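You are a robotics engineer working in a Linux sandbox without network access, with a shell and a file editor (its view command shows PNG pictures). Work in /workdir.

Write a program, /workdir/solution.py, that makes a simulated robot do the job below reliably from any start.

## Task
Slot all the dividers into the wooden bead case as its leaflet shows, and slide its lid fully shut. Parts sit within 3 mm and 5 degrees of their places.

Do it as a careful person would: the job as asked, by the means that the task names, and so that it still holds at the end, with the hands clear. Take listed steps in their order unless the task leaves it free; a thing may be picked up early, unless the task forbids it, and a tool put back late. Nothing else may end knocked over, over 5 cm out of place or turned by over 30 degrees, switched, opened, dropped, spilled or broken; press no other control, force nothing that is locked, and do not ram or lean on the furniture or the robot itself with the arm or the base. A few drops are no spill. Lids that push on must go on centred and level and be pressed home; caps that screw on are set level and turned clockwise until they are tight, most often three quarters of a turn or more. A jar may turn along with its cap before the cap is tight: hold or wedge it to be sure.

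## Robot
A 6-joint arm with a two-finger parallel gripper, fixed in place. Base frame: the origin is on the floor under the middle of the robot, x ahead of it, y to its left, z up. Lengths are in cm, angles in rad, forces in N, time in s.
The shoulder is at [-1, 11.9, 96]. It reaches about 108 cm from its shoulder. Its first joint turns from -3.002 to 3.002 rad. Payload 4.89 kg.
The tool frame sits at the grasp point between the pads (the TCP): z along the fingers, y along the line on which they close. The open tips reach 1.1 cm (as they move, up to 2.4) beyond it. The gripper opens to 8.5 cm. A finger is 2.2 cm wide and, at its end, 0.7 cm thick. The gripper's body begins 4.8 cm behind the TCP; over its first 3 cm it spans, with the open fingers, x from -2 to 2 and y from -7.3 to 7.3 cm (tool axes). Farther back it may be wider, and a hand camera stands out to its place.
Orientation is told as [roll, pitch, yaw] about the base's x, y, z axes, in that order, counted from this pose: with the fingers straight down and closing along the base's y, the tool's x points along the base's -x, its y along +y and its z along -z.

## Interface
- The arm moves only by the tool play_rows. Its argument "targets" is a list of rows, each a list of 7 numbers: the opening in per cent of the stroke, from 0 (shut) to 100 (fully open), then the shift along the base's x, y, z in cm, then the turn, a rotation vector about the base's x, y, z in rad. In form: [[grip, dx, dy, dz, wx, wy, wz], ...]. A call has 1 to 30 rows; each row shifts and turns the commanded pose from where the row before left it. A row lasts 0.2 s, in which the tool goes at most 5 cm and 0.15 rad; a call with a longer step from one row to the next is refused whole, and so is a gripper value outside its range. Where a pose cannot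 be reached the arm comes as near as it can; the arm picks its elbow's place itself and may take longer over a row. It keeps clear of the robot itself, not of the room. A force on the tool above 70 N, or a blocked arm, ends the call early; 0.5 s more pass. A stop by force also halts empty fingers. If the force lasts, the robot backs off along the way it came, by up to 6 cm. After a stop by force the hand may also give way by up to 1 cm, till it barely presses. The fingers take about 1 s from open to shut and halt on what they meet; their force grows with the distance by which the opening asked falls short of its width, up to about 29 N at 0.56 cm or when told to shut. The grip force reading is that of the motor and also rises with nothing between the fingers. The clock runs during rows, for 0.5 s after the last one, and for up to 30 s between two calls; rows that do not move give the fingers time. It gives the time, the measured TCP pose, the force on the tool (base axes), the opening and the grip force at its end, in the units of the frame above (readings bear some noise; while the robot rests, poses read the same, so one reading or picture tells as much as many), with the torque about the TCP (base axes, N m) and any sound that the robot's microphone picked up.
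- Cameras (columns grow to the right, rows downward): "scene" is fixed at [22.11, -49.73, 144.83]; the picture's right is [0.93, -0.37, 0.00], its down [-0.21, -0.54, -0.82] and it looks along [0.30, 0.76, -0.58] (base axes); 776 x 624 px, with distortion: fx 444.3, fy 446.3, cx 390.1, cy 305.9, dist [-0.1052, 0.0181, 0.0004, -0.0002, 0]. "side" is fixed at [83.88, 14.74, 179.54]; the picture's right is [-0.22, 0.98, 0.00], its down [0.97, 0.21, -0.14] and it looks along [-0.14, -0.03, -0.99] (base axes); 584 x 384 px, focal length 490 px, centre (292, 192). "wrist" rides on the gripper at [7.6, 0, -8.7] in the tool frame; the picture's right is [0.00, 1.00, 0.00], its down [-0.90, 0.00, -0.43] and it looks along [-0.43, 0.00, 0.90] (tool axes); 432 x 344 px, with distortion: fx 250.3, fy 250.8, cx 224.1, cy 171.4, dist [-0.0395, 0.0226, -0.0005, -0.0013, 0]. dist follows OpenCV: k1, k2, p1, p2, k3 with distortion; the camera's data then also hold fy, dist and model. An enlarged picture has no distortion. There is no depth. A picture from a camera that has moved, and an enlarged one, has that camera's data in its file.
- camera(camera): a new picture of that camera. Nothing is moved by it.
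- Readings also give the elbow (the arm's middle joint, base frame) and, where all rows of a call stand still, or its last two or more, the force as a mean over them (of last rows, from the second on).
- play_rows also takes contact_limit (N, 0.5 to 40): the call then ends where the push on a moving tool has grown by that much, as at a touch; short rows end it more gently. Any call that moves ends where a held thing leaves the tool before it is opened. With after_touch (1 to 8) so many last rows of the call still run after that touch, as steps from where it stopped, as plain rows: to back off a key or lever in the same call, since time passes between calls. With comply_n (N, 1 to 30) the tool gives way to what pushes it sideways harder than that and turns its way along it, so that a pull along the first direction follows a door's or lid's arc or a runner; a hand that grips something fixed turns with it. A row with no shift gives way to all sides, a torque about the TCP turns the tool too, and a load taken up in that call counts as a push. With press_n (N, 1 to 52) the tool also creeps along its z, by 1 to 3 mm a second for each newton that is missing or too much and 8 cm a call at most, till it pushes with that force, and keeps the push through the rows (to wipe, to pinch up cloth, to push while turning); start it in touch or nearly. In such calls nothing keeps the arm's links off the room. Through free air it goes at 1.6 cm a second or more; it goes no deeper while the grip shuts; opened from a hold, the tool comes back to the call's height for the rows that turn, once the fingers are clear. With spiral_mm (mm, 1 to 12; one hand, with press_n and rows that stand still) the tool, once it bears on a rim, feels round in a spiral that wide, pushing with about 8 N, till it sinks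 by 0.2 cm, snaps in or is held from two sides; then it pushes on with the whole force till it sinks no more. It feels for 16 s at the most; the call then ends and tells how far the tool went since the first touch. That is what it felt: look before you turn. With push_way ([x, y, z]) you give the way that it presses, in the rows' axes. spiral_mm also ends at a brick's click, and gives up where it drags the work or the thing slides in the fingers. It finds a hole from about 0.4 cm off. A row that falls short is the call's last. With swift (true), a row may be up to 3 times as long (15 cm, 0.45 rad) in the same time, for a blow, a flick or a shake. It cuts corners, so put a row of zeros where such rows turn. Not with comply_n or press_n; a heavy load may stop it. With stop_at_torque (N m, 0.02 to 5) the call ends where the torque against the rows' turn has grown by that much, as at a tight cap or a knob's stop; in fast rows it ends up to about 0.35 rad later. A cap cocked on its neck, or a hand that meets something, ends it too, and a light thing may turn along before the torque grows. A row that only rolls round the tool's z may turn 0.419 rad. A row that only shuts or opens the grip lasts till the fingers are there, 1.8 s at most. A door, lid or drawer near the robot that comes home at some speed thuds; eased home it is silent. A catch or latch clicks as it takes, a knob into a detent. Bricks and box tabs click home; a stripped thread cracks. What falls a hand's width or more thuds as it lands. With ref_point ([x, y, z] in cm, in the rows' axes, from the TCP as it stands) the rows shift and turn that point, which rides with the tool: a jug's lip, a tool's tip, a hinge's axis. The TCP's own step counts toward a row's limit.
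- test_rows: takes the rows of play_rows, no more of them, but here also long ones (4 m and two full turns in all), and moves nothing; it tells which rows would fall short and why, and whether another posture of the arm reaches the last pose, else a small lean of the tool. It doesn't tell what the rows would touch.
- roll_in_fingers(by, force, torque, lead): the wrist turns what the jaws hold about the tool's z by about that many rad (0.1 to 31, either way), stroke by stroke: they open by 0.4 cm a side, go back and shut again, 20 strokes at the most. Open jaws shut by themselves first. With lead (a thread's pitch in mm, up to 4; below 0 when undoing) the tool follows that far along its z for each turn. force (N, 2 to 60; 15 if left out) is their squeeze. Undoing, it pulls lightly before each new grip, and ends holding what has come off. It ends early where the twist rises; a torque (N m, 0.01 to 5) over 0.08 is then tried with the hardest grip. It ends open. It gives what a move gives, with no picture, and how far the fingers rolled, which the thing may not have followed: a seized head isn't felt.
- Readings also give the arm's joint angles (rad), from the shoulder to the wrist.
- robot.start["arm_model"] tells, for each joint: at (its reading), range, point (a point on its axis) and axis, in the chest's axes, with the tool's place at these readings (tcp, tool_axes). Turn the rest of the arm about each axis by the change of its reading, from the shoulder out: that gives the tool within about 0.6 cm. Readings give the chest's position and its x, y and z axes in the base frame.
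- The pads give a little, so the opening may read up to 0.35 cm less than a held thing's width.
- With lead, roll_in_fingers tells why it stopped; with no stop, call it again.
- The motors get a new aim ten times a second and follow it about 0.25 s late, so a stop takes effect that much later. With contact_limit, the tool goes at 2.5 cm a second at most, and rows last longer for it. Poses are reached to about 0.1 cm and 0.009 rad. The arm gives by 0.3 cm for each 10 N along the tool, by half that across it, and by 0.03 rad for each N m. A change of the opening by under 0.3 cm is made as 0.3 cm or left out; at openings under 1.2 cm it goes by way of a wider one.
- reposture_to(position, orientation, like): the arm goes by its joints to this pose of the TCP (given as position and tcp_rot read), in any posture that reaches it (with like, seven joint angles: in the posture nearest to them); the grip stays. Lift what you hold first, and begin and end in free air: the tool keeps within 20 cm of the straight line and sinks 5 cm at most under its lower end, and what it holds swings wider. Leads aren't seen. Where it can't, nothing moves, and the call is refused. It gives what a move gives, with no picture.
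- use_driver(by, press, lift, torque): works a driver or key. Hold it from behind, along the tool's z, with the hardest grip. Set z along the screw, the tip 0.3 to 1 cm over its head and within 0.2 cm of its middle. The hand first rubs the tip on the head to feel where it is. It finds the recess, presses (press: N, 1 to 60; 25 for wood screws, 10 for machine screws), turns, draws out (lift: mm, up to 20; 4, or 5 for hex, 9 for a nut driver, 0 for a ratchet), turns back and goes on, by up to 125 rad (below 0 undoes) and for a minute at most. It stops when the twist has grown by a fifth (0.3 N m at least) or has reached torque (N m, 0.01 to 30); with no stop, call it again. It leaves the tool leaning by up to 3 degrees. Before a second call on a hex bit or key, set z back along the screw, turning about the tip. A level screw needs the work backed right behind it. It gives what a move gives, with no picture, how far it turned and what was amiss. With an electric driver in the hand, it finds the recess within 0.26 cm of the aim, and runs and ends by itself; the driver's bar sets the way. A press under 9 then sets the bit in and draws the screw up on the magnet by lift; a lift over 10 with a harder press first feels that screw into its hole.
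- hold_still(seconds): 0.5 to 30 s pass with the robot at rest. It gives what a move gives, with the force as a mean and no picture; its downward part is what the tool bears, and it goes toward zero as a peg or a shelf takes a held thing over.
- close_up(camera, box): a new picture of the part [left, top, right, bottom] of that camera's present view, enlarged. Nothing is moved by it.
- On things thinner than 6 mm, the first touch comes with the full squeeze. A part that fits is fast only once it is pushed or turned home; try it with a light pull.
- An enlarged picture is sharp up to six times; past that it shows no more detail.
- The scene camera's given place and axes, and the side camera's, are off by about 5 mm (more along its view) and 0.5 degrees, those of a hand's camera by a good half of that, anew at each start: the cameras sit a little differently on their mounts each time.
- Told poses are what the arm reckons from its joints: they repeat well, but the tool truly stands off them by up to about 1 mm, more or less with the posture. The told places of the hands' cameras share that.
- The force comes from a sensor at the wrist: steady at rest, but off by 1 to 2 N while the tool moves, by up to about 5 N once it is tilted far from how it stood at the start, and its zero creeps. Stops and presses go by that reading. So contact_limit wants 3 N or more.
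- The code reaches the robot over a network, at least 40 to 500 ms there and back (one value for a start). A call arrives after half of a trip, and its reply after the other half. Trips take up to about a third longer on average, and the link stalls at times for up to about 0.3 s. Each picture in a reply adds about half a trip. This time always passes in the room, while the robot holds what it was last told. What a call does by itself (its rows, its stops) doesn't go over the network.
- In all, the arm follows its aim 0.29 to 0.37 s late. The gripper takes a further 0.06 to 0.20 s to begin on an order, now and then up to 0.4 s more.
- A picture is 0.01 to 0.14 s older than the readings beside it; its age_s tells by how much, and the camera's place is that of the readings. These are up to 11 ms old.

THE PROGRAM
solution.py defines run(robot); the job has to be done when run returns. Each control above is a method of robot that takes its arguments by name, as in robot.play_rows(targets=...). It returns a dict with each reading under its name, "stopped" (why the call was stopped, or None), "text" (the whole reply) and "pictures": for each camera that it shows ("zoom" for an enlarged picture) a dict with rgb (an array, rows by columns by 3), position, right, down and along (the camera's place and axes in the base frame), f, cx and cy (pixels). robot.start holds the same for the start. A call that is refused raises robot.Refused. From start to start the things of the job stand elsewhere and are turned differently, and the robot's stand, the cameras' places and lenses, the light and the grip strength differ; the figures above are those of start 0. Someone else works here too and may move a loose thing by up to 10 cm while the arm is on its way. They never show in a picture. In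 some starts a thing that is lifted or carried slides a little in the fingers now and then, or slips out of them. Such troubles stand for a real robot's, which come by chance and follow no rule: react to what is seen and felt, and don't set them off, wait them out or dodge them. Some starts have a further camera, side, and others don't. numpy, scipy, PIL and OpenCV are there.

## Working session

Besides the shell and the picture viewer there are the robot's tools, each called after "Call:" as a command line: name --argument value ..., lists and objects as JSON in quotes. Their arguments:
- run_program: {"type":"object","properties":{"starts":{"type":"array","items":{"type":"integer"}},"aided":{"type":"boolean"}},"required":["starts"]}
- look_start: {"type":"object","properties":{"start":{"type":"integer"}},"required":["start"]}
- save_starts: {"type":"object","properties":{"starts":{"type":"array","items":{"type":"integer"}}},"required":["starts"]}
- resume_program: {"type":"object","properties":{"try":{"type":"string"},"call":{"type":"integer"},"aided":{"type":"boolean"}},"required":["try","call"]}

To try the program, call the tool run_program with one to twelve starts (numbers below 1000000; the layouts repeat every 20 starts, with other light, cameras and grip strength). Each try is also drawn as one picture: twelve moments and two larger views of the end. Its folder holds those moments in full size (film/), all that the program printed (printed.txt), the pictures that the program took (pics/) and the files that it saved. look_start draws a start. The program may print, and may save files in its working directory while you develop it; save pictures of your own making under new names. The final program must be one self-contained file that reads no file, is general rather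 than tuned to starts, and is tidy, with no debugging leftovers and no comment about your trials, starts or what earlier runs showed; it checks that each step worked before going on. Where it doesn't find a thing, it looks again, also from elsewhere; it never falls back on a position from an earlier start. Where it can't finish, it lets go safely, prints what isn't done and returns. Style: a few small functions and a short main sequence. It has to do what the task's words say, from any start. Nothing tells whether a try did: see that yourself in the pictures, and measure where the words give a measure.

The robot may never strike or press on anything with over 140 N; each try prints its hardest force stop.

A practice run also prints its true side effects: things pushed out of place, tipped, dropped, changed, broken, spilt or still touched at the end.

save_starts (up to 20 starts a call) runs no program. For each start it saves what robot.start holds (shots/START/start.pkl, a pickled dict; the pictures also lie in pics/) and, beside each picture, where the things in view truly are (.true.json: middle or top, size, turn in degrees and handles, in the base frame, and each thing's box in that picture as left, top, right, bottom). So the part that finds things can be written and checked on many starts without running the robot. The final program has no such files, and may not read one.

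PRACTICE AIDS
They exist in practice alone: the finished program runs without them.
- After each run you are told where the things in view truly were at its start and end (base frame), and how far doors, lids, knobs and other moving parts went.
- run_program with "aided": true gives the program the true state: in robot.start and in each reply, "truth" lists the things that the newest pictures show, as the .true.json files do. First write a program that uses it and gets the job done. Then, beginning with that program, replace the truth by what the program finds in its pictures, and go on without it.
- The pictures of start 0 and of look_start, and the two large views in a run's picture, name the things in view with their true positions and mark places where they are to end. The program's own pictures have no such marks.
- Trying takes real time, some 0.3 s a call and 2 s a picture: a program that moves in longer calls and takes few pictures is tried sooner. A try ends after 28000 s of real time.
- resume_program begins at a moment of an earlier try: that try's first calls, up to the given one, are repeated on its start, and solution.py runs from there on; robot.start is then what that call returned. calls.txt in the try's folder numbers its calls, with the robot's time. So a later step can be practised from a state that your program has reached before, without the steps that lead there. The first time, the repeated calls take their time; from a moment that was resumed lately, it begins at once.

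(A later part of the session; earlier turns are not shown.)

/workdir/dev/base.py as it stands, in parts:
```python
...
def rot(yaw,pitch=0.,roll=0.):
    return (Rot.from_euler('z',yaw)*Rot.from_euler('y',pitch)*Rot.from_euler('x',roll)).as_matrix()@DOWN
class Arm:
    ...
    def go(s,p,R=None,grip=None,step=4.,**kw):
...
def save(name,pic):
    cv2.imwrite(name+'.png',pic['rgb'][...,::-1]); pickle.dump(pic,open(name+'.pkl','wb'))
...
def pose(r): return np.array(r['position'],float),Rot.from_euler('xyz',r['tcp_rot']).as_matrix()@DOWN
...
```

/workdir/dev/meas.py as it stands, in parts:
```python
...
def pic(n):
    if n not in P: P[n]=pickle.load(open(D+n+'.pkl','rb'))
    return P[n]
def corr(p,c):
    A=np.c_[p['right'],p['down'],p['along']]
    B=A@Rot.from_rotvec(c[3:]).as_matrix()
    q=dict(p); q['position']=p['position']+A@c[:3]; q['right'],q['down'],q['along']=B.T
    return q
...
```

```bash
cd /workdir; cat runs/005*/printed.txt
```

```text
go [70.  5. 85.] -> [70.01, 4.95, 84.94] [0.003, 0.002, 0.0] [0.1, -0.8, -0.4] 1.33 None []
step0 cmd [3 0 0 0 0 0] err [-2 -5 -7  2  2  2] [-134  529 1686 2213 1569 -134]
step0 cmd [6 0 0 0 0 0] err [-5 -5 -7  2  2  2] [-134  529 1686 2213 1569 -134]
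step0 cmd [9 0 0 0 0 0] err [  1 -10  -7   2   2   2] [-134  531 1682 2211 1569 -136]
step0 cmd [12  0  0  0  0  0] err [ -2 -10  -7   2   2   2] [-134  531 1682 2211 1569 -136]
step0 cmd [15  0  0  0  0  0] err [-2 -2 -7  2  2  2] [-133  532 1681 2211 1569 -134]
step0 cmd [18  0  0  0  0  0] err [-5 -2 -7  2  2  2] [-133  532 1681 2211 1569 -134]
step0 cmd [15  0  0  0  0  0] err [-2 -2 -7  2  2  2] [-133  532 1681 2211 1569 -134]
step0 cmd [12  0  0  0  0  0] err [ 1 -2 -7  2  2  2] [-133  532 1681 2211 1569 -134]
step0 cmd [9 0 0 0 0 0] err [ 4 -2 -7  2  2  2] [-133  532 1681 2211 1569 -134]
step0 cmd [6 0 0 0 0 0] err [ 7 -2 -7  2  2  2] [-133  532 1681 2211 1569 -134]
step0 cmd [3 0 0 0 0 0] err [-3 -8 -6  2  2  2] [-134  529 1686 2213 1569 -134]
step0 cmd [0 0 0 0 0 0] err [ 0 -7 -6  2  2  2] [-134  529 1686 2213 1569 -134]
step5 cmd [0 0 0 0 0 2] err [ 0 -7 -6  2  2  0] [-134  529 1686 2213 1569 -134]
step5 cmd [0 0 0 0 0 4] err [ 0 -7 -6  2  2 -2] [-134  529 1686 2213 1569 -134]
step5 cmd [0 0 0 0 0 6] err [ 0 -7 -6  2  2 -4] [-134  529 1686 2213 1569 -134]
step5 cmd [0 0 0 0 0 8] err [ 0 -7 -6  2  2  1] [-134  529 1686 2213 1569 -143]
step5 cmd [ 0  0  0  0  0 10] err [ 0 -7 -6  2  2  1] [-134  529 1686 2213 1569 -143]
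step5 cmd [ 0  0  0  0  0 12] err [ 0 -7 -6  2  2 -1] [-134  529 1686 2213 1569 -143]
step5 cmd [ 0  0  0  0  0 10] err [ 0 -7 -6  2  2  1] [-134  529 1686 2213 1569 -143]
step5 cmd [0 0 0 0 0 8] err [ 0 -7 -6  2  2  3] [-134  529 1686 2213 1569 -143]
step5 cmd [0 0 0 0 0 6] err [ 0 -7 -6  2  2  5] [-134  529 1686 2213 1569 -143]
step5 cmd [0 0 0 0 0 4] err [ 0 -7 -6  2  1 -2] [-134  529 1686 2213 1569 -134]
step5 cmd [0 0 0 0 0 2] err [ 0 -7 -6  2  1  0] [-134  529 1686 2213 1569 -134]
step5 cmd [0 0 0 0 0 0] err [ 0 -7 -6  2  1  2] [-134  529 1686 2213 1569 -134]
step3 cmd [0 0 0 2 0 0] err [ 0 -7 -6  0  1  2] [-134  529 1686 2213 1569 -134]
step3 cmd [0 0 0 4 0 0] err [ 0 -7 -6 -2  1  2] [-134  529 1686 2213 1569 -134]
step3 cmd [0 0 0 6 0 0] err [ 0 -7 -6 -4  1  2] [-134  529 1686 2213 1569 -134]
step3 cmd [0 0 0 8 0 0] err [ 0 -7 -6 -6  1  2] [-134  529 1686 2213 1569 -134]
step3 cmd [ 0  0  0 10  0  0] err [ 0 -9 -6  0 -2  2] [-138  527 1689 2217 1560 -138]
step3 cmd [ 0  0  0 12  0  0] err [-1 -8 -6 -2 -2  2] [-138  527 1689 2217 1560 -138]
step3 cmd [ 0  0  0 10  0  0] err [-1 -8 -6  0 -2  2] [-138  527 1689 2217 1560 -138]
step3 cmd [0 0 0 8 0 0] err [-1 -8 -6  2 -2  2] [-138  527 1689 2217 1560 -138]
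step3 cmd [0 0 0 6 0 0] err [-1 -7 -6 -4  2  2] [-134  529 1686 2213 1569 -134]
step3 cmd [0 0 0 4 0 0] err [ 0 -7 -6 -2  2  2] [-134  529 1686 2213 1569 -134]
step3 cmd [0 0 0 2 0 0] err [ 0 -8 -6  0  2  2] [-134  529 1686 2213 1569 -134]
step3 cmd [0 0 0 0 0 0] err [ 0 -7 -6  2  2  2] [-134  529 1686 2213 1569 -134]
zero cmd [0 0 0 0 0 0] err [ 0 -7 -6  2  2  2] [-134  529 1686 2213 1569 -134]
zero cmd [0 0 0 0 0 0] err [ 0 -7 -6  2  2  2] [-134  529 1686 2213 1569 -134]
zero cmd [0 0 0 0 0 0] err [ 0 -8 -6  2  2  2] [-134  529 1686 2213 1569 -134]
up cmd [  0   0 100   0   0   0] err [-2 -6 -1  2  2  2] [-134  515 1677 2190 1569 -134]
down cmd [0 0 0 0 0 0] err [ 0 -7 -6  2  2  2] [-134  529 1686 2211 1569 -134]
up cmd [  0   0 100   0   0   0] err [-2 -5 -3  2  2  2] [-134  515 1677 2190 1569 -134]
down cmd [0 0 0 0 0 0] err [-2 -7 -7  2  2  2] [-134  529 1686 2213 1569 -134]
up cmd [  0   0 100   0   0   0] err [-2 -6 -5  2  2  2] [-134  515 1677 2190 1569 -134]
down cmd [0 0 0 0 0 0] err [-2 -9 -2  2  2  2] [-134  529 1686 2211 1569 -134]
up cmd [  0   0 100   0   0   0] err [-3 -9 -1  2  2  2] [-134  513 1677 2190 1569 -134]
slowdown cmd [0 0 0 0 0 0] err [-4 -8 -9  2  2  2] [-134  529 1686 2213 1569 -134]
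up cmd [  0   0 100   0   0   0] err [-5 -9 -1  2  2  2] [-134  513 1679 2190 1569 -134]
slowdown cmd [0 0 0 0 0 0] err [-4 -6  1  2  2  2] [-134  527 1686 2211 1569 -134]
up cmd [  0   0 100   0   0   0] err [-7 -7 -6  2  2  2] [-134  513 1679 2192 1569 -134]
slowdown cmd [0 0 0 0 0 0] err [ 4 -2 -4  2  2  2] [-133  531 1684 2211 1569 -134]
updown cmd [0 0 0 0 0 0] err [ 3 -3 -5  2  2  2] [-133  531 1684 2211 1569 -134]
updown cmd [0 0 0 0 0 0] err [ 3 -2 -3  2  2  2] [-133  529 1684 2211 1569 -134]
updown cmd [0 0 0 0 0 0] err [ 2 -2 -1  2  2  2] [-133  529 1684 2211 1569 -134]
yawyaw cmd [0 0 0 0 0 0] err [ 2 -2 -1  2  2  3] [-133  529 1684 2211 1569 -136]
yawyaw cmd [0 0 0 0 0 0] err [ 2 -3 -1  2  2 -2] [-133  529 1684 2211 1569 -131]
yawyaw cmd [0 0 0 0 0 0] err [ 2 -3 -1  1  2  3] [-134  529 1684 2211 1569 -138]
```

```bash
cd /workdir; cat dev/base.py > solution.py; cat >> solution.py <<'EOF'
def run(robot):
    a=Arm(robot)
    for P,yaw in (([70,5,85],0),([65,25,85],1.0)):
        a.go(P,rot(yaw),grip=15)
        cmd=np.zeros(6); last=[None]
        def st(rs,tag,**kw):
            r=robot.play_rows(targets=[[15]+[float(v) for v in d] for d in rs],**kw); cmd[:]+=np.sum(rs,0)
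            p,R=pose(r)
            e=np.r_[p-P,Rot.from_matrix(R@rot(yaw).T).as_rotvec()]*[100,100,100,1000,1000,1000]
            if last[0] is None or np.abs(e-last[0]).max()>2.2:
                print(tag,(cmd*[100,100,100,1000,1000,1000]).round().astype(int).tolist(),'at',e.round().astype(int).tolist())
            last[0]=e
        I=np.eye(6)
        for ax,s,n,kw in [(0,.02,20,{}),(2,.02,12,{}),(3,.002,12,{}),(1,.02,10,dict(contact_limit=10)),(1,.02,10,dict(comply_n=5))]:
            for sg in (1,-1):
                for i in range(n): st([I[ax]*s*sg],'ax%d%s'%(ax,''.join(kw)),**kw)
EOF
```

```text
(no output)
```

Call:
run_program --starts '[2]' --aided true

```text
start 2: the program ran to its end; ended at 266 s after 258 calls; force stops 0; side effects: none; picture: runs/006_start2/film.png
truly, at the start (base frame, cm): wooden bead case middle [67.0, 9.6, 76.1], turned 144.0 degrees; long divider middle [70.9, 33.2, 76.0], turned -95.0 degrees; long divider middle [79.9, 32.4, 76.0], turned -95.0 degrees; short divider middle [65.0, 33.7, 76.0], turned -95.0 degrees; short divider middle [67.9, 33.4, 76.0], turned -95.0 degrees; short divider middle [73.9, 32.9, 76.0], turned -95.0 degrees; short divider middle [76.9, 32.7, 76.0], turned -95.0 degrees; short divider middle [82.9, 32.2, 76.0], turned -95.0 degrees; sliding lid middle [78.7, -14.0, 74.9], turned -81.0 degrees
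truly, at the end (base frame, cm): wooden bead case middle [67.0, 9.6, 76.1], turned 144.0 degrees; long divider middle [70.9, 33.2, 76.0], turned -95.0 degrees; long divider middle [79.9, 32.4, 76.0], turned -95.0 degrees; short divider middle [65.0, 33.7, 76.0], turned -95.0 degrees; short divider middle [67.9, 33.4, 76.0], turned -95.0 degrees; short divider middle [73.9, 32.9, 76.0], turned -95.0 degrees; short divider middle [76.9, 32.7, 76.0], turned -95.0 degrees; short divider middle [82.9, 32.2, 76.0], turned -95.0 degrees; sliding lid middle [78.7, -14.0, 74.9], turned -81.0 degrees; divider rack middle [73.9, 32.9, 74.8], turned -95.0 degrees; case leaflet middle [93.4, 10.1, 88.9], turned -90.0 degrees
at [-2, -2, -9, -2, 0, 0]
ax3 [0, 0, 0, 8, 0, 0] at [-2, -4, -8, 9, 2, 0]
ax3 [0, 0, 0, 16, 0, 0] at [-3, -4, -8, 14, -3, 0]
ax3 [0, 0, 0, 20, 0, 0] at [-3, -4, -10, 19, 4, 0]
ax3 [0, 0, 0, 14, 0, 0] at [-2, -4, -8, 14, -4, 0]
ax3 [0, 0, 0, 10, 0, 0] at [-3, -3, -9, 7, 2, 0]
ax3 [0, 0, 0, 0, 0, 0] at [-3, -1, -8, -2, 0, 0]
ax1contact_limit [0, 6, 0, 0, 0, 0] at [0, 7, -7, -2, 0, 0]
ax1contact_limit [0, 8, 0, 0, 0, 0] at [-6, 14, -5, -2, 0, 0]
ax1contact_limit [0, 18, 0, 0, 0, 0] at [1, 20, -7, -2, 0, 0]
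ax1contact_limit [0, 12, 0, 0, 0, 0] at [-5, 11, -7, -2, 0, 0]
ax1contact_limit [0, 0, 0, 0, 0, 0] at [-6, 0, -8, -2, 0, 0]
ax1comply_n [0, 8, 0, 0, 0, 0] at [-6, 12, -7, -2, 0, 0]
ax1comply_n [0, 18, 0, 0, 0, 0] at [2, 20, -9, -2, 0, 0]
ax1comply_n [0, 12, 0, 0, 0, 0] at [-7, 11, -7, -2, 0, 0]
ax1comply_n [0, 0, 0, 0, 0, 0] at [-5, -1, -9, -2, 0, 0]
go [65. 25. 85.] -> [64.99, 25.03, 84.94] [-0.002, 0.002, 0.998] [-0.6, 0.0, 0.3] 1.33 None []
ax0 [2, 0, 0, 0, 0, 0] at [-1, 2, -6, -1, -2, -4]
ax0 [8, 0, 0, 0, 0, 0] at [10, 4, -8, -1, -2, -4]
ax0 [18, 0, 0, 0, 0, 0] at [18, -4, -5, -1, -2, -4]
ax0 [20, 0, 0, 0, 0, 0] at [24, 5, -5, -1, -2, -4]
ax0 [30, 0, 0, 0, 0, 0] at [33, -3, -6, -1, -2, -4]
ax0 [38, 0, 0, 0, 0, 0] at [39, 7, -7, -1, -2, -4]
ax0 [32, 0, 0, 0, 0, 0] at [33, -1, -5, -1, -2, -4]
ax0 [24, 0, 0, 0, 0, 0] at [23, 6, -7, -1, -2, -4]
ax0 [18, 0, 0, 0, 0, 0] at [17, -2, -8, -1, -2, -4]
ax0 [12, 0, 0, 0, 0, 0] at [9, 6, -6, -1, -2, -4]
ax0 [2, 0, 0, 0, 0, 0] at [4, -4, -4, -1, -2, -4]
ax2 [0, 0, 6, 0, 0, 0] at [-4, 3, 3, -1, -2, -4]
ax2 [0, 0, 8, 0, 0, 0] at [-2, 1, 0, -1, -2, -4]
ax2 [0, 0, 16, 0, 0, 0] at [-1, 2, 12, -1, -2, -4]
ax2 [0, 0, 12, 0, 0, 0] at [-2, 2, 2, -1, -2, -4]
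ax2 [0, 0, 2, 0, 0, 0] at [-2, 3, -10, -1, -2, -4]
ax3 [0, 0, 0, 8, 0, 0] at [-1, 1, -9, 11, 1, -4]
ax3 [0, 0, 0, 20, 0, 0] at [-2, 1, -8, 18, -6, -3]
ax3 [0, 0, 0, 24, 0, 0] at [-1, 0, -9, 24, 1, -3]
ax3 [0, 0, 0, 16, 0, 0] at [-2, 3, -9, 11, 1, -4]
ax3 [0, 0, 0, 4, 0, 0] at [-4, 7, -9, 2, -1, -4]
ax1contact_limit [0, 8, 0, 0, 0, 0] at [4, 14, -9, 2, -1, -4]
ax1contact_limit [0, 16, 0, 0, 0, 0] at [-4, 18, -6, 3, -2, -4]
ax1contact_limit [0, 12, 0, 0, 0, 0] at [3, 14, -8, 2, -1, -4]
ax1contact_limit [0, 4, 0, 0, 0, 0] at [-4, 4, -6, 3, -2, -4]
ax1comply_n [0, 10, 0, 0, 0, 0] at [3, 13, -9, 2, -1, -4]
ax1comply_n [0, 18, 0, 0, 0, 0] at [-4, 19, -8, 3, -2, -4]
ax1comply_n [0, 12, 0, 0, 0, 0] at [3, 13, -7, 3, -2, -4]
ax1comply_n [0, 6, 0, 0, 0, 0] at [-5, 8, -5, 3, -2, -4]
```

```bash
cd /workdir; cat runs/006*/printed.txt | tr -d ','
```

```text
go [70.  5. 85.] -> [69.95 5.15 84.95] [-0.002 0.0 0.0] [-0.1 -0.5 -0.5] 1.33 None []
ax0 [2 0 0 0 0 0] at [-6 -1 -6 -2 0 0]
ax0 [6 0 0 0 0 0] at [3 7 -7 -2 0 0]
ax0 [12 0 0 0 0 0] at [11 -1 -7 -2 0 0]
ax0 [24 0 0 0 0 0] at [25 2 -6 -2 0 0]
ax0 [38 0 0 0 0 0] at [34 -3 -6 -2 0 0]
ax0 [40 0 0 0 0 0] at [38 6 -6 -2 0 0]
ax0 [34 0 0 0 0 0] at [25 2 -7 -2 0 0]
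ax0 [20 0 0 0 0 0] at [16 10 -5 -2 0 0]
ax0 [18 0 0 0 0 0] at [9 0 -9 -2 0 0]
ax0 [8 0 0 0 0 0] at [4 7 -8 -2 0 0]
ax0 [2 0 0 0 0 0] at [-2 -2 -8 -2 0 0]
ax2 [0 0 8 0 0 0] at [-4 0 6 -2 0 0]
ax2 [0 0 18 0 0 0] at [-4 -1 15 -2 0 0]
ax2 [0 0 12 0 0 0] at [-3 -3 3 -2 0 0]
ax2 [0 0 2 0 0 0] at [-2 -2 -9 -2 0 0]
ax3 [0 0 0 8 0 0] at [-2 -4 -8 9 2 0]
ax3 [0 0 0 16 0 0] at [-3 -4 -8 14 -3 0]
ax3 [0 0 0 20 0 0] at [-3 -4 -10 19 4 0]
ax3 [0 0 0 14 0 0] at [-2 -4 -8 14 -4 0]
ax3 [0 0 0 10 0 0] at [-3 -3 -9 7 2 0]
ax3 [0 0 0 0 0 0] at [-3 -1 -8 -2 0 0]
ax1contact_limit [0 6 0 0 0 0] at [0 7 -7 -2 0 0]
ax1contact_limit [0 8 0 0 0 0] at [-6 14 -5 -2 0 0]
ax1contact_limit [0 18 0 0 0 0] at [1 20 -7 -2 0 0]
ax1contact_limit [0 12 0 0 0 0] at [-5 11 -7 -2 0 0]
ax1contact_limit [0 0 0 0 0 0] at [-6 0 -8 -2 0 0]
ax1comply_n [0 8 0 0 0 0] at [-6 12 -7 -2 0 0]
ax1comply_n [0 18 0 0 0 0] at [2 20 -9 -2 0 0]
ax1comply_n [0 12 0 0 0 0] at [-7 11 -7 -2 0 0]
ax1comply_n [0 0 0 0 0 0] at [-5 -1 -9 -2 0 0]
go [65. 25. 85.] -> [64.99 25.03 84.94] [-0.002 0.002 0.998] [-0.6 0.0 0.3] 1.33 None []
ax0 [2 0 0 0 0 0] at [-1 2 -6 -1 -2 -4]
ax0 [8 0 0 0 0 0] at [10 4 -8 -1 -2 -4]
ax0 [18 0 0 0 0 0] at [18 -4 -5 -1 -2 -4]
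ax0 [20 0 0 0 0 0] at [24 5 -5 -1 -2 -4]
ax0 [30 0 0 0 0 0] at [33 -3 -6 -1 -2 -4]
ax0 [38 0 0 0 0 0] at [39 7 -7 -1 -2 -4]
ax0 [32 0 0 0 0 0] at [33 -1 -5 -1 -2 -4]
ax0 [24 0 0 0 0 0] at [23 6 -7 -1 -2 -4]
ax0 [18 0 0 0 0 0] at [17 -2 -8 -1 -2 -4]
ax0 [12 0 0 0 0 0] at [9 6 -6 -1 -2 -4]
ax0 [2 0 0 0 0 0] at [4 -4 -4 -1 -2 -4]
ax2 [0 0 6 0 0 0] at [-4 3 3 -1 -2 -4]
ax2 [0 0 8 0 0 0] at [-2 1 0 -1 -2 -4]
ax2 [0 0 16 0 0 0] at [-1 2 12 -1 -2 -4]
ax2 [0 0 12 0 0 0] at [-2 2 2 -1 -2 -4]
ax2 [0 0 2 0 0 0] at [-2 3 -10 -1 -2 -4]
ax3 [0 0 0 8 0 0] at [-1 1 -9 11 1 -4]
ax3 [0 0 0 20 0 0] at [-2 1 -8 18 -6 -3]
ax3 [0 0 0 24 0 0] at [-1 0 -9 24 1 -3]
ax3 [0 0 0 16 0 0] at [-2 3 -9 11 1 -4]
ax3 [0 0 0 4 0 0] at [-4 7 -9 2 -1 -4]
ax1contact_limit [0 8 0 0 0 0] at [4 14 -9 2 -1 -4]
ax1contact_limit [0 16 0 0 0 0] at [-4 18 -6 3 -2 -4]
ax1contact_limit [0 12 0 0 0 0] at [3 14 -8 2 -1 -4]
ax1contact_limit [0 4 0 0 0 0] at [-4 4 -6 3 -2 -4]
ax1comply_n [0 10 0 0 0 0] at [3 13 -9 2 -1 -4]
ax1comply_n [0 18 0 0 0 0] at [-4 19 -8 3 -2 -4]
ax1comply_n [0 12 0 0 0 0] at [3 13 -7 3 -2 -4]
ax1comply_n [0 6 0 0 0 0] at [-5 8 -5 3 -2 -4]
```

```bash
cd /workdir; cat > dev/meas2.py <<'EOF'
import sys; sys.path.insert(0,'dev')
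from meas import *
x=np.load('dev/x6.npy'); c=x[:6]; Z=x[8]
def ray(n,u,v):
    p=corr(pic(n),c); return p['position'],p['along']+p['right']*(u-p['cx'])/p['f']+p['down']*(v-p['cy'])/p['f']
def on(n,u,v,z):
    o,d=ray(n,u,v); return o+d*(Z+z-o[2])/d[2]
R=Rot.from_euler('z',102,degrees=True).as_matrix(); O=np.array([77.6,-36.5,Z])
L=lambda p:((p-O)@R).round(2)
print('handle top',[L(on('lid_0',u,v,1.9)) for u,v in [(72,155),(355,155),(200,191),(200,124)]],'foot',[L(on('lid_0',u,v,.3)) for u,v in [(200,89),(82,92),(346,92)]])
print('trail edge',L(on('lid_0',200,225,.3)),L(on('lid_3',1509-1296,167,.3)),L(on('lid_3',1400-1296,167,.3)))
print('corner1',[L(on('lid_1',u-432,v,.3)) for u,v in [(676,2),(684,52),(615,340)]])
print('corner2',[L(on('lid_2',u-864,v,.3)) for u,v in [(1094,2),(1087,55),(1155,340)]])
R=Rot.from_euler('z',-114,degrees=True).as_matrix(); O=np.array([76.2,21.5,Z])
def pl(n,u,v,y):
    o,d=ray(n,u,v); o=(o-O)@R; d=d@R; return (o+d*(y-o[1])/d[1]).round(2)
print('short',[pl('rack_2',u-864,v-344,-6.15) for u,v in [(906,613),(950,466),(962,455),(1219,455),(1227,466),(1252,466),(1263,455),(1221,531),(1246,531)]])
print('long',[pl('rack_1',u-432,v-344,-.15) for u,v in [(613,441),(581,563),(590,571),(740,571),(747,563),(757,504),(775,504)]])
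EOF
python3 dev/meas2.py; python3 -c "
from PIL import Image
a=Image.open('runs/004_start6/held_scene.png').crop((500,450,660,610)).resize((480,480),Image.LANCZOS)
b=Image.open('runs/003_start6/rack_1.png').crop((140,60,300,220)).resize((480,480),Image.LANCZOS)
c=Image.open('shots/3/pics/000_scene.png').crop((380,0,600,260)).resize((406,480),Image.LANCZOS)
M=Image.new('RGB',(1366,480));M.paste(a,(0,0));M.paste(b,(480,0));M.paste(c,(960,0));M.save('pics/a.png')"
```

```text
handle top [array([-2.41, -3.84,  1.9 ]), array([ 2.35, -3.87,  1.9 ]), array([-0.26, -4.54,  1.9 ]), array([-0.25, -3.28,  1.9 ])] foot [array([-0.27, -3.32,  0.3 ]), array([-2.4 , -3.37,  0.3 ]), array([ 2.37, -3.4 ,  0.3 ])]
trail edge [-0.29 -6.16  0.3 ] [ 9.35 -6.19  0.3 ] [ 7.19 -6.18  0.3 ]
corner1 [array([9.07, 6.27, 0.3 ]), array([9.36, 5.67, 0.3 ]), array([9.37, 1.69, 0.3 ])]
corner2 [array([-9.14,  6.28,  0.3 ]), array([-9.42,  5.65,  0.3 ]), array([-9.47,  1.76,  0.3 ])]
short [array([ 5.93, -6.15,  3.42]), array([ 5.92, -6.15,  0.86]), array([ 5.8 , -6.15,  0.65]), array([ 2.18, -6.15,  0.65]), array([ 2.05, -6.15,  0.86]), array([ 1.7 , -6.15,  0.86]), array([ 1.56, -6.15,  0.65]), array([ 2.04, -6.15,  2.06]), array([ 1.71, -6.15,  2.06])]
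long [array([ 8.99, -0.15,  0.65]), array([ 8.94, -0.15,  3.27]), array([ 8.74, -0.15,  3.43]), array([ 6.05, -0.15,  3.43]), array([ 5.95, -0.15,  3.27]), array([ 5.97, -0.15,  2.05]), array([ 5.63, -0.15,  2.05])]
```

View /workdir/pics/a.png

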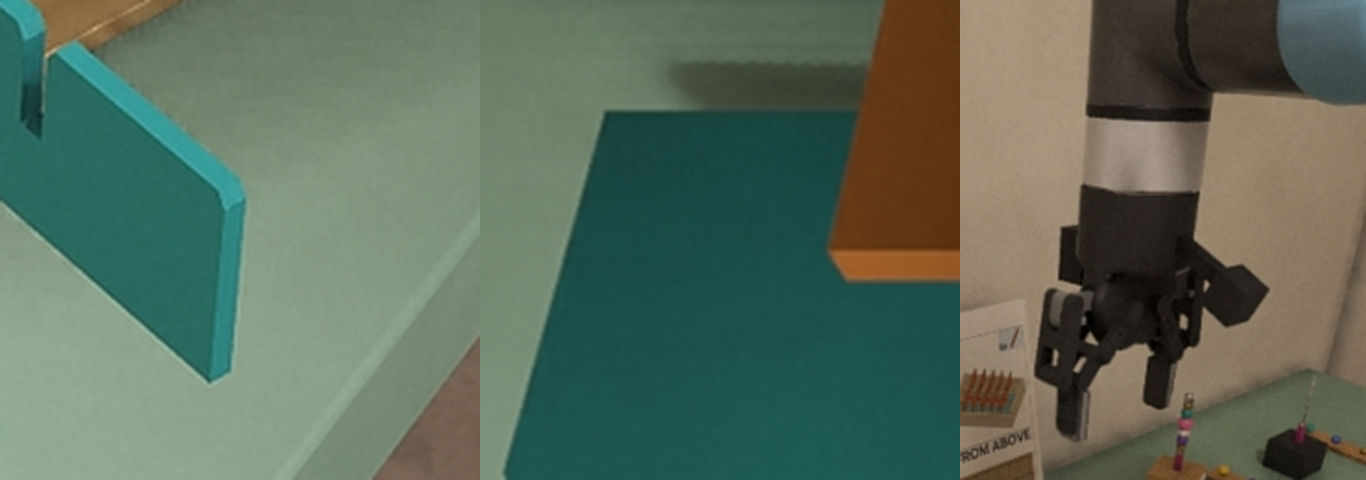

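```bash
cd /workdir; cat dev/base.py | sed "s/^        print('go'.*//" > solution.py; cat >> solution.py <<'EOF'
def wrap(a): return (a+np.pi/2)%np.pi-np.pi/2
def run(robot):
    a=Arm(robot); T={}
    def shot(tag):
        r=robot.camera(camera='wrist'); pickle.dump(r,open(tag+'.pkl','wb'))
        for t in r['truth']: T[t['name']]=t
    for i,y in enumerate([-20,5,30]):
        a.go([48,y,113],rot(0,-0.25),grip=15); shot('s%d'%i)
    def over(c,yaw,h,pitch=0):
        R=Rot.from_euler('z',yaw).as_matrix()
        a.go(np.r_[c[:2],74+h]+R@[3,0,0],rot(yaw,pitch))
    t=T['wooden bead case']; y=np.radians(t['yaw'])
    over(t['centre'],0,24); shot('c0')
    over(t['centre'],wrap(y),14); shot('c1')
    over(t['centre'],wrap(y+np.pi/2),10); shot('c2')
    over(t['centre'],wrap(y+np.pi/2),20)
    t=T['sliding lid']; y=np.radians(t['yaw'])
    over(t['centre'],0,24); shot('l0')
    t=T['long divider']; y=np.radians(t['yaw'])
    over(np.array(t['centre'])-[6,0,0],0,24); shot('r0')
EOF
```

```text
(no output)
```

Call:
run_program --starts '[20,21,23,24,25,27,28,29,32,33,37,39]' --aided true

```text
start 20: the program ran to its end; ended at 24 s after 17 calls; force stops 0; side effects: none; picture: runs/007_start20/film.png
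truly, at the start (base frame, cm): wooden bead case middle [75.5, 5.4, 76.1], turned 88.0 degrees; long divider middle [84.1, 29.2, 76.0], turned -108.0 degrees; long divider middle [92.7, 26.4, 76.0], turned -108.0 degrees; short divider middle [78.4, 31.0, 76.0], turned -108.0 degrees; short divider middle [81.2, 30.1, 76.0], turned -108.0 degrees; short divider middle [87.0, 28.2, 76.0], turned -108.0 degrees; short divider middle [89.8, 27.3, 76.0], turned -108.0 degrees; short divider middle [95.5, 25.5, 76.0], turned -108.0 degrees; sliding lid middle [72.4, -14.7, 74.9], turned -5.0 degrees
truly, at the end (base frame, cm): wooden bead case middle [75.5, 5.4, 76.1], turned 88.0 degrees; long divider middle [84.1, 29.2, 76.0], turned -108.0 degrees; long divider middle [92.7, 26.4, 76.0], turned -108.0 degrees; short divider middle [78.4, 31.0, 76.0], turned -108.0 degrees; short divider middle [81.2, 30.1, 76.0], turned -108.0 degrees; short divider middle [87.0, 28.2, 76.0], turned -108.0 degrees; short divider middle [89.8, 27.3, 76.0], turned -108.0 degrees; short divider middle [95.5, 25.5, 76.0], turned -108.0 degrees; sliding lid middle [72.4, -14.7, 74.9], turned -5.0 degrees; divider rack middle [87.0, 28.2, 74.8], turned -108.0 degrees; case leaflet middle [95.1, -5.2, 88.9], turned -88.0 degrees

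start 21: the program ran to its end; ended at 23 s after 17 calls; force stops 0; side effects: none; picture: runs/007_start21/film.png
truly, at the start (base frame, cm): wooden bead case middle [71.6, 14.8, 76.1], turned -157.0 degrees; long divider middle [70.9, 39.8, 76.0], turned -80.0 degrees; long divider middle [79.7, 41.4, 76.0], turned -80.0 degrees; short divider middle [64.9, 38.7, 76.0], turned -80.0 degrees; short divider middle [67.9, 39.3, 76.0], turned -80.0 degrees; short divider middle [73.8, 40.3, 76.0], turned -80.0 degrees; short divider middle [76.8, 40.9, 76.0], turned -80.0 degrees; short divider middle [82.7, 41.9, 76.0], turned -80.0 degrees; sliding lid middle [71.7, -8.5, 74.9], turned -77.0 degrees; pink melon bead middle [70.1, -36.0, 75.8], turned -90.0 degrees; gold spacer bead middle [75.3, -36.0, 75.4], turned -90.0 degrees; pin board middle [77.9, -36.0, 74.7], turned -90.0 degrees; purple round bead middle [80.5, -36.0, 75.7], turned -90.0 degrees; end knob middle [69.1, -49.0, 74.8], turned 90.0 degrees; sample stand middle [87.1, -25.5, 82.3], turned -70.0 degrees; bare pen middle [81.1, -49.0, 82.2], turned -90.0 degrees
truly, at the end (base frame, cm): wooden bead case middle [71.6, 14.8, 76.1], turned -157.0 degrees; long divider middle [70.9, 39.8, 76.0], turned -80.0 degrees; long divider middle [79.7, 41.4, 76.0], turned -80.0 degrees; short divider middle [64.9, 38.7, 76.0], turned -80.0 degrees; short divider middle [67.9, 39.3, 76.0], turned -80.0 degrees; short divider middle [73.8, 40.3, 76.0], turned -80.0 degrees; short divider middle [76.8, 40.9, 76.0], turned -80.0 degrees; short divider middle [82.7, 41.9, 76.0], turned -80.0 degrees; sliding lid middle [71.7, -8.5, 74.9], turned -77.0 degrees; divider rack middle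 [73.8, 40.3, 74.8], turned -80.0 degrees; case leaflet middle [95.3, 12.7, 88.9], turned -94.0 degrees

start 23: the program ran to its end; ended at 27 s after 17 calls; force stops 0; side effects: none; picture: runs/007_start23/film.png
truly, at the start (base frame, cm): wooden bead case middle [73.9, -2.0, 76.1], turned 93.0 degrees; long divider middle [61.2, 32.0, 76.0], turned -81.0 degrees; long divider middle [70.1, 33.4, 76.0], turned -81.0 degrees; short divider middle [55.3, 31.1, 76.0], turned -81.0 degrees; short divider middle [58.3, 31.6, 76.0], turned -81.0 degrees; short divider middle [64.2, 32.5, 76.0], turned -81.0 degrees; short divider middle [67.2, 32.9, 76.0], turned -81.0 degrees; short divider middle [73.1, 33.8, 76.0], turned -81.0 degrees; sliding lid middle [56.9, -16.1, 74.9], turned 100.0 degrees; divider rack middle [64.2, 32.5, 74.8], turned -81.0 degrees
truly, at the end (base frame, cm): wooden bead case middle [73.9, -2.0, 76.1], turned 93.0 degrees; long divider middle [61.2, 32.0, 76.0], turned -81.0 degrees; long divider middle [70.1, 33.4, 76.0], turned -81.0 degrees; short divider middle [55.3, 31.1, 76.0], turned -81.0 degrees; short divider middle [58.3, 31.6, 76.0], turned -81.0 degrees; short divider middle [64.2, 32.5, 76.0], turned -81.0 degrees; short divider middle [67.2, 32.9, 76.0], turned -81.0 degrees; short divider middle [73.1, 33.8, 76.0], turned -81.0 degrees; sliding lid middle [56.9, -16.1, 74.9], turned 100.0 degrees; divider rack middle [64.2, 32.5, 74.8], turned -81.0 degrees; case leaflet middle [89.2, 10.0, 88.9], turned -90.0 degrees

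start 24: the program ran to its end; ended at 26 s after 17 calls; force stops 0; side effects: none; picture: runs/007_start24/film.png
truly, at the start (base frame, cm): wooden bead case middle [74.6, 4.0, 76.1], turned -123.0 degrees; long divider middle [70.4, 28.4, 76.0], turned -101.0 degrees; long divider middle [79.2, 26.7, 76.0], turned -101.0 degrees; short divider middle [64.5, 29.5, 76.0], turned -101.0 degrees; short divider middle [67.4, 28.9, 76.0], turned -101.0 degrees; short divider middle [73.3, 27.8, 76.0], turned -101.0 degrees; short divider middle [76.3, 27.2, 76.0], turned -101.0 degrees; short divider middle [82.1, 26.1, 76.0], turned -101.0 degrees; sliding lid middle [74.5, -18.6, 74.9], turned 17.0 degrees; case leaflet middle [96.3, -5.7, 88.9], turned -89.0 degrees
truly, at the end (base frame, cm): wooden bead case middle [74.6, 4.0, 76.1], turned -123.0 degrees; long divider middle [70.4, 28.4, 76.0], turned -101.0 degrees; long divider middle [79.2, 26.7, 76.0], turned -101.0 degrees; short divider middle [64.5, 29.5, 76.0], turned -101.0 degrees; short divider middle [67.4, 28.9, 76.0], turned -101.0 degrees; short divider middle [73.3, 27.8, 76.0], turned -101.0 degrees; short divider middle [76.3, 27.2, 76.0], turned -101.0 degrees; short divider middle [82.1, 26.1, 76.0], turned -101.0 degrees; sliding lid middle [74.5, -18.6, 74.9], turned 17.0 degrees; divider rack middle [73.3, 27.8, 74.8], turned -101.0 degrees; case leaflet middle [96.3, -5.7, 88.9], turned -89.0 degrees

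start 25: the program ran to its end; ended at 25 s after 17 calls; force stops 0; side effects: none; picture: runs/007_start25/film.png
truly, at the start (base frame, cm): wooden bead case middle [71.6, 0.1, 76.1], turned 96.0 degrees; long divider middle [74.9, 30.4, 76.0], turned -90.0 degrees; long divider middle [83.9, 30.4, 76.0], turned -90.0 degrees; short divider middle [68.9, 30.4, 76.0], turned -90.0 degrees; short divider middle [71.9, 30.4, 76.0], turned -90.0 degrees; short divider middle [77.9, 30.4, 76.0], turned -90.0 degrees; short divider middle [80.9, 30.4, 76.0], turned -90.0 degrees; short divider middle [86.9, 30.4, 76.0], turned -90.0 degrees; sliding lid middle [71.8, -23.5, 74.9], turned 108.0 degrees; case leaflet middle [96.8, 1.9, 88.9], turned -97.0 degrees
truly, at the end (base frame, cm): wooden bead case middle [71.6, 0.1, 76.1], turned 96.0 degrees; long divider middle [74.9, 30.4, 76.0], turned -90.0 degrees; long divider middle [83.9, 30.4, 76.0], turned -90.0 degrees; short divider middle [68.9, 30.4, 76.0], turned -90.0 degrees; short divider middle [71.9, 30.4, 76.0], turned -90.0 degrees; short divider middle [77.9, 30.4, 76.0], turned -90.0 degrees; short divider middle [80.9, 30.4, 76.0], turned -90.0 degrees; short divider middle [86.9, 30.4, 76.0], turned -90.0 degrees; sliding lid middle [71.8, -23.5, 74.9], turned 108.0 degrees; divider rack middle [77.9, 30.4, 74.8], turned -90.0 degrees; case leaflet middle [96.8, 1.9, 88.9], turned -97.0 degrees

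start 27: the program ran to its end; ended at 24 s after 17 calls; force stops 0; side effects: none; picture: runs/007_start27/film.png
truly, at the start (base frame, cm): wooden bead case middle [57.7, 10.0, 76.1], turned 83.0 degrees; long divider middle [73.3, 34.3, 76.0], turned -81.0 degrees; long divider middle [82.2, 35.8, 76.0], turned -81.0 degrees; short divider middle [67.4, 33.3, 76.0], turned -81.0 degrees; short divider middle [70.3, 33.8, 76.0], turned -81.0 degrees; short divider middle [76.2, 34.8, 76.0], turned -81.0 degrees; short divider middle [79.2, 35.3, 76.0], turned -81.0 degrees; short divider middle [85.1, 36.3, 76.0], turned -81.0 degrees; sliding lid middle [65.6, -12.0, 74.9], turned 3.0 degrees; pink melon bead middle [60.1, -41.0, 75.8], turned -90.0 degrees; gold spacer bead middle [65.3, -41.0, 75.4], turned -90.0 degrees; pin board middle [67.9, -41.0, 74.7], turned -90.0 degrees; purple round bead middle [70.5, -41.0, 75.7], turned -90.0 degrees; sample stand middle [77.1, -30.5, 82.3], turned -70.0 degrees
truly, at the end (base frame, cm): wooden bead case middle [57.7, 10.0, 76.1], turned 83.0 degrees; long divider middle [73.3, 34.3, 76.0], turned -81.0 degrees; long divider middle [82.2, 35.8, 76.0], turned -81.0 degrees; short divider middle [67.4, 33.3, 76.0], turned -81.0 degrees; short divider middle [70.3, 33.8, 76.0], turned -81.0 degrees; short divider middle [76.2, 34.8, 76.0], turned -81.0 degrees; short divider middle [79.2, 35.3, 76.0], turned -81.0 degrees; short divider middle [85.1, 36.3, 76.0], turned -81.0 degrees; sliding lid middle [65.6, -12.0, 74.9], turned 3.0 degrees; divider rack middle [76.2, 34.8, 74.8], turned -81.0 degrees; case leaflet middle [83.2, 2.1, 88.9], turned -90.0 degrees

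start 28: the program ran to its end; ended at 25 s after 17 calls; force stops 0; side effects: none; picture: runs/007_start28/film.png
truly, at the start (base frame, cm): wooden bead case middle [60.2, -4.8, 76.1], turned -11.0 degrees; long divider middle [60.8, 18.5, 76.0], turned -102.0 degrees; long divider middle [69.6, 16.6, 76.0], turned -102.0 degrees; short divider middle [55.0, 19.8, 76.0], turned -102.0 degrees; short divider middle [57.9, 19.2, 76.0], turned -102.0 degrees; short divider middle [63.7, 17.9, 76.0], turned -102.0 degrees; short divider middle [66.7, 17.3, 76.0], turned -102.0 degrees; short divider middle [72.5, 16.0, 76.0], turned -102.0 degrees; sliding lid middle [56.8, -31.5, 74.9], turned 83.0 degrees; case leaflet middle [83.1, 2.3, 88.9], turned -88.0 degrees
truly, at the end (base frame, cm): wooden bead case middle [60.2, -4.8, 76.1], turned -11.0 degrees; long divider middle [60.8, 18.5, 76.0], turned -102.0 degrees; long divider middle [69.6, 16.6, 76.0], turned -102.0 degrees; short divider middle [55.0, 19.8, 76.0], turned -102.0 degrees; short divider middle [57.9, 19.2, 76.0], turned -102.0 degrees; short divider middle [63.7, 17.9, 76.0], turned -102.0 degrees; short divider middle [66.7, 17.3, 76.0], turned -102.0 degrees; short divider middle [72.5, 16.0, 76.0], turned -102.0 degrees; sliding lid middle [56.8, -31.5, 74.9], turned 83.0 degrees; divider rack middle [63.7, 17.9, 74.8], turned -102.0 degrees; case leaflet middle [83.1, 2.3, 88.9], turned -88.0 degrees

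start 29: the program ran to its end; ended at 27 s after 17 calls; force stops 0; side effects: none; picture: runs/007_start29/film.png
truly, at the start (base frame, cm): wooden bead case middle [70.3, -6.6, 76.1], turned 51.0 degrees; long divider middle [69.1, 19.2, 76.0], turned -91.0 degrees; long divider middle [78.1, 19.1, 76.0], turned -91.0 degrees; short divider middle [63.1, 19.3, 76.0], turned -91.0 degrees; short divider middle [66.1, 19.2, 76.0], turned -91.0 degrees; short divider middle [72.1, 19.1, 76.0], turned -91.0 degrees; short divider middle [75.1, 19.1, 76.0], turned -91.0 degrees; short divider middle [81.1, 19.0, 76.0], turned -91.0 degrees; sliding lid middle [66.9, -29.4, 74.9], turned -171.0 degrees
truly, at the end (base frame, cm): wooden bead case middle [70.3, -6.6, 76.1], turned 51.0 degrees; long divider middle [69.1, 19.2, 76.0], turned -91.0 degrees; long divider middle [78.1, 19.1, 76.0], turned -91.0 degrees; short divider middle [63.1, 19.3, 76.0], turned -91.0 degrees; short divider middle [66.1, 19.2, 76.0], turned -91.0 degrees; short divider middle [72.1, 19.1, 76.0], turned -91.0 degrees; short divider middle [75.1, 19.1, 76.0], turned -91.0 degrees; short divider middle [81.1, 19.0, 76.0], turned -91.0 degrees; sliding lid middle [66.9, -29.4, 74.9], turned -171.0 degrees; divider rack middle [72.1, 19.1, 74.8], turned -91.0 degrees; case leaflet middle [89.9, 1.4, 88.9], turned -90.0 degrees

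start 32: the program ran to its end; ended at 24 s after 17 calls; force stops 0; side effects: none; picture: runs/007_start32/film.png
truly, at the start (base frame, cm): wooden bead case middle [64.6, 1.8, 76.1], turned -144.0 degrees; long divider middle [61.5, 31.0, 76.0], turned -109.0 degrees; long divider middle [70.0, 28.0, 76.0], turned -109.0 degrees; short divider middle [55.8, 32.9, 76.0], turned -109.0 degrees; short divider middle [58.7, 31.9, 76.0], turned -109.0 degrees; short divider middle [64.3, 30.0, 76.0], turned -109.0 degrees; short divider middle [67.2, 29.0, 76.0], turned -109.0 degrees; short divider middle [72.8, 27.1, 76.0], turned -109.0 degrees; sliding lid middle [60.2, -27.1, 74.9], turned 135.0 degrees; divider rack middle [64.3, 30.0, 74.8], turned -109.0 degrees
truly, at the end (base frame, cm): wooden bead case middle [64.6, 1.8, 76.1], turned -144.0 degrees; long divider middle [61.5, 31.0, 76.0], turned -109.0 degrees; long divider middle [70.0, 28.0, 76.0], turned -109.0 degrees; short divider middle [55.8, 32.9, 76.0], turned -109.0 degrees; short divider middle [58.7, 31.9, 76.0], turned -109.0 degrees; short divider middle [64.3, 30.0, 76.0], turned -109.0 degrees; short divider middle [67.2, 29.0, 76.0], turned -109.0 degrees; short divider middle [72.8, 27.1, 76.0], turned -109.0 degrees; sliding lid middle [60.2, -27.1, 74.9], turned 135.0 degrees; divider rack middle [64.3, 30.0, 74.8], turned -109.0 degrees; case leaflet middle [87.8, 0.1, 88.9], turned -89.0 degrees

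start 33: the program ran to its end; ended at 25 s after 17 calls; force stops 0; side effects: none; picture: runs/007_start33/film.png
truly, at the start (base frame, cm): wooden bead case middle [60.1, 9.3, 76.1], turned 99.0 degrees; long divider middle [66.3, 32.8, 76.0], turned -64.0 degrees; long divider middle [74.4, 36.7, 76.0], turned -64.0 degrees; short divider middle [60.9, 30.2, 76.0], turned -64.0 degrees; short divider middle [63.6, 31.5, 76.0], turned -64.0 degrees; short divider middle [69.0, 34.1, 76.0], turned -64.0 degrees; short divider middle [71.7, 35.4, 76.0], turned -64.0 degrees; short divider middle [77.1, 38.0, 76.0], turned -64.0 degrees; sliding lid middle [56.2, -20.3, 74.9], turned 94.0 degrees; divider rack middle [69.0, 34.1, 74.8], turned -64.0 degrees; case leaflet middle [82.7, 1.1, 88.9], turned -90.0 degrees
truly, at the end (base frame, cm): wooden bead case middle [53.1, 16.2, 76.1], turned 97.0 degrees; long divider middle [66.3, 32.8, 76.0], turned -64.0 degrees; long divider middle [74.4, 36.7, 76.0], turned -64.0 degrees; short divider middle [60.9, 30.2, 76.0], turned -64.0 degrees; short divider middle [63.6, 31.5, 76.0], turned -64.0 degrees; short divider middle [69.0, 34.1, 76.0], turned -64.0 degrees; short divider middle [71.7, 35.4, 76.0], turned -64.0 degrees; short divider middle [77.1, 38.0, 76.0], turned -64.0 degrees; sliding lid middle [56.2, -20.3, 74.9], turned 94.0 degrees; divider rack middle [69.0, 34.1, 74.8], turned -64.0 degrees; case leaflet middle [82.7, 1.1, 88.9], turned -90.0 degrees

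start 37: the program ran to its end; ended at 26 s after 17 calls; force stops 0; side effects: none; picture: runs/007_start37/film.png
truly, at the start (base frame, cm): wooden bead case middle [60.9, 1.3, 76.1], turned -69.0 degrees; long divider middle [54.1, 31.3, 76.0], turned -61.0 degrees; long divider middle [62.0, 35.7, 76.0], turned -61.0 degrees; short divider middle [48.9, 28.4, 76.0], turned -61.0 degrees; short divider middle [51.5, 29.9, 76.0], turned -61.0 degrees; short divider middle [56.7, 32.8, 76.0], turned -61.0 degrees; short divider middle [59.3, 34.3, 76.0], turned -61.0 degrees; short divider middle [64.6, 37.2, 76.0], turned -61.0 degrees; sliding lid middle [54.7, -25.2, 74.9], turned 73.0 degrees; sample stand middle [72.1, -30.5, 82.3], turned -70.0 degrees; pink melon bead middle [55.1, -41.0, 75.8], turned -90.0 degrees; gold spacer bead middle [60.3, -41.0, 75.4], turned -90.0 degrees; purple round bead middle [65.5, -41.0, 75.7], turned -90.0 degrees; pin board middle [62.9, -41.0, 74.7], turned -90.0 degrees; yellow round bead middle [70.7, -41.0, 75.7], turned -90.0 degrees; case leaflet middle [83.2, 17.4, 88.9], turned -92.0 degrees
truly, at the end (base frame, cm): wooden bead case middle [60.9, 1.3, 76.1], turned -69.0 degrees; long divider middle [54.1, 31.3, 76.0], turned -61.0 degrees; long divider middle [62.0, 35.7, 76.0], turned -61.0 degrees; short divider middle [48.9, 28.4, 76.0], turned -61.0 degrees; short divider middle [51.5, 29.9, 76.0], turned -61.0 degrees; short divider middle [56.7, 32.8, 76.0], turned -61.0 degrees; short divider middle [59.3, 34.3, 76.0], turned -61.0 degrees; short divider middle [64.6, 37.2, 76.0], turned -61.0 degrees; sliding lid middle [54.7, -25.2, 74.9], turned 73.0 degrees; divider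 rack middle [56.7, 32.8, 74.8], turned -61.0 degrees; case leaflet middle [83.2, 17.4, 88.9], turned -92.0 degrees

start 39: the program ran to its end; ended at 23 s after 17 calls; force stops 0; side effects: none; picture: runs/007_start39/film.png
truly, at the start (base frame, cm): wooden bead case middle [79.3, 10.5, 76.1], turned -20.0 degrees; long divider middle [82.7, 31.4, 76.0], turned -92.0 degrees; long divider middle [91.7, 31.2, 76.0], turned -92.0 degrees; short divider middle [76.7, 31.6, 76.0], turned -92.0 degrees; short divider middle [79.7, 31.5, 76.0], turned -92.0 degrees; short divider middle [85.7, 31.3, 76.0], turned -92.0 degrees; short divider middle [88.7, 31.2, 76.0], turned -92.0 degrees; short divider middle [94.7, 31.1, 76.0], turned -92.0 degrees; sliding lid middle [85.3, -7.3, 74.9], turned 1.0 degrees
truly, at the end (base frame, cm): wooden bead case middle [79.3, 10.5, 76.1], turned -20.0 degrees; long divider middle [82.7, 31.4, 76.0], turned -92.0 degrees; long divider middle [91.7, 31.2, 76.0], turned -92.0 degrees; short divider middle [76.7, 31.6, 76.0], turned -92.0 degrees; short divider middle [79.7, 31.5, 76.0], turned -92.0 degrees; short divider middle [85.7, 31.3, 76.0], turned -92.0 degrees; short divider middle [88.7, 31.2, 76.0], turned -92.0 degrees; short divider middle [94.7, 31.1, 76.0], turned -92.0 degrees; sliding lid middle [85.3, -7.3, 74.9], turned 1.0 degrees; divider rack middle [85.7, 31.3, 74.8], turned -92.0 degrees; case leaflet middle [104.1, 10.0, 88.9], turned -90.0 degrees
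```

```bash
cd /workdir; python3 - <<'EOF'
import pickle,numpy as np,cv2
S=[20,21,23,24,25,27,28,29,32,33,37,39]
ims=[pickle.load(open(f'runs/007_start{s}/{t}.pkl','rb'))['pictures']['wrist']['rgb'] for s,t in zip(S,['s1','s0','s1','s2','s1','c0','c1','c2','l0','c1','r0','s1'])]
M=np.vstack([np.hstack(ims[i:i+4]) for i in (0,4,8)]); cv2.imwrite('pics/a.png',M[...,::-1])
EOF
```

```text
(no output)
```

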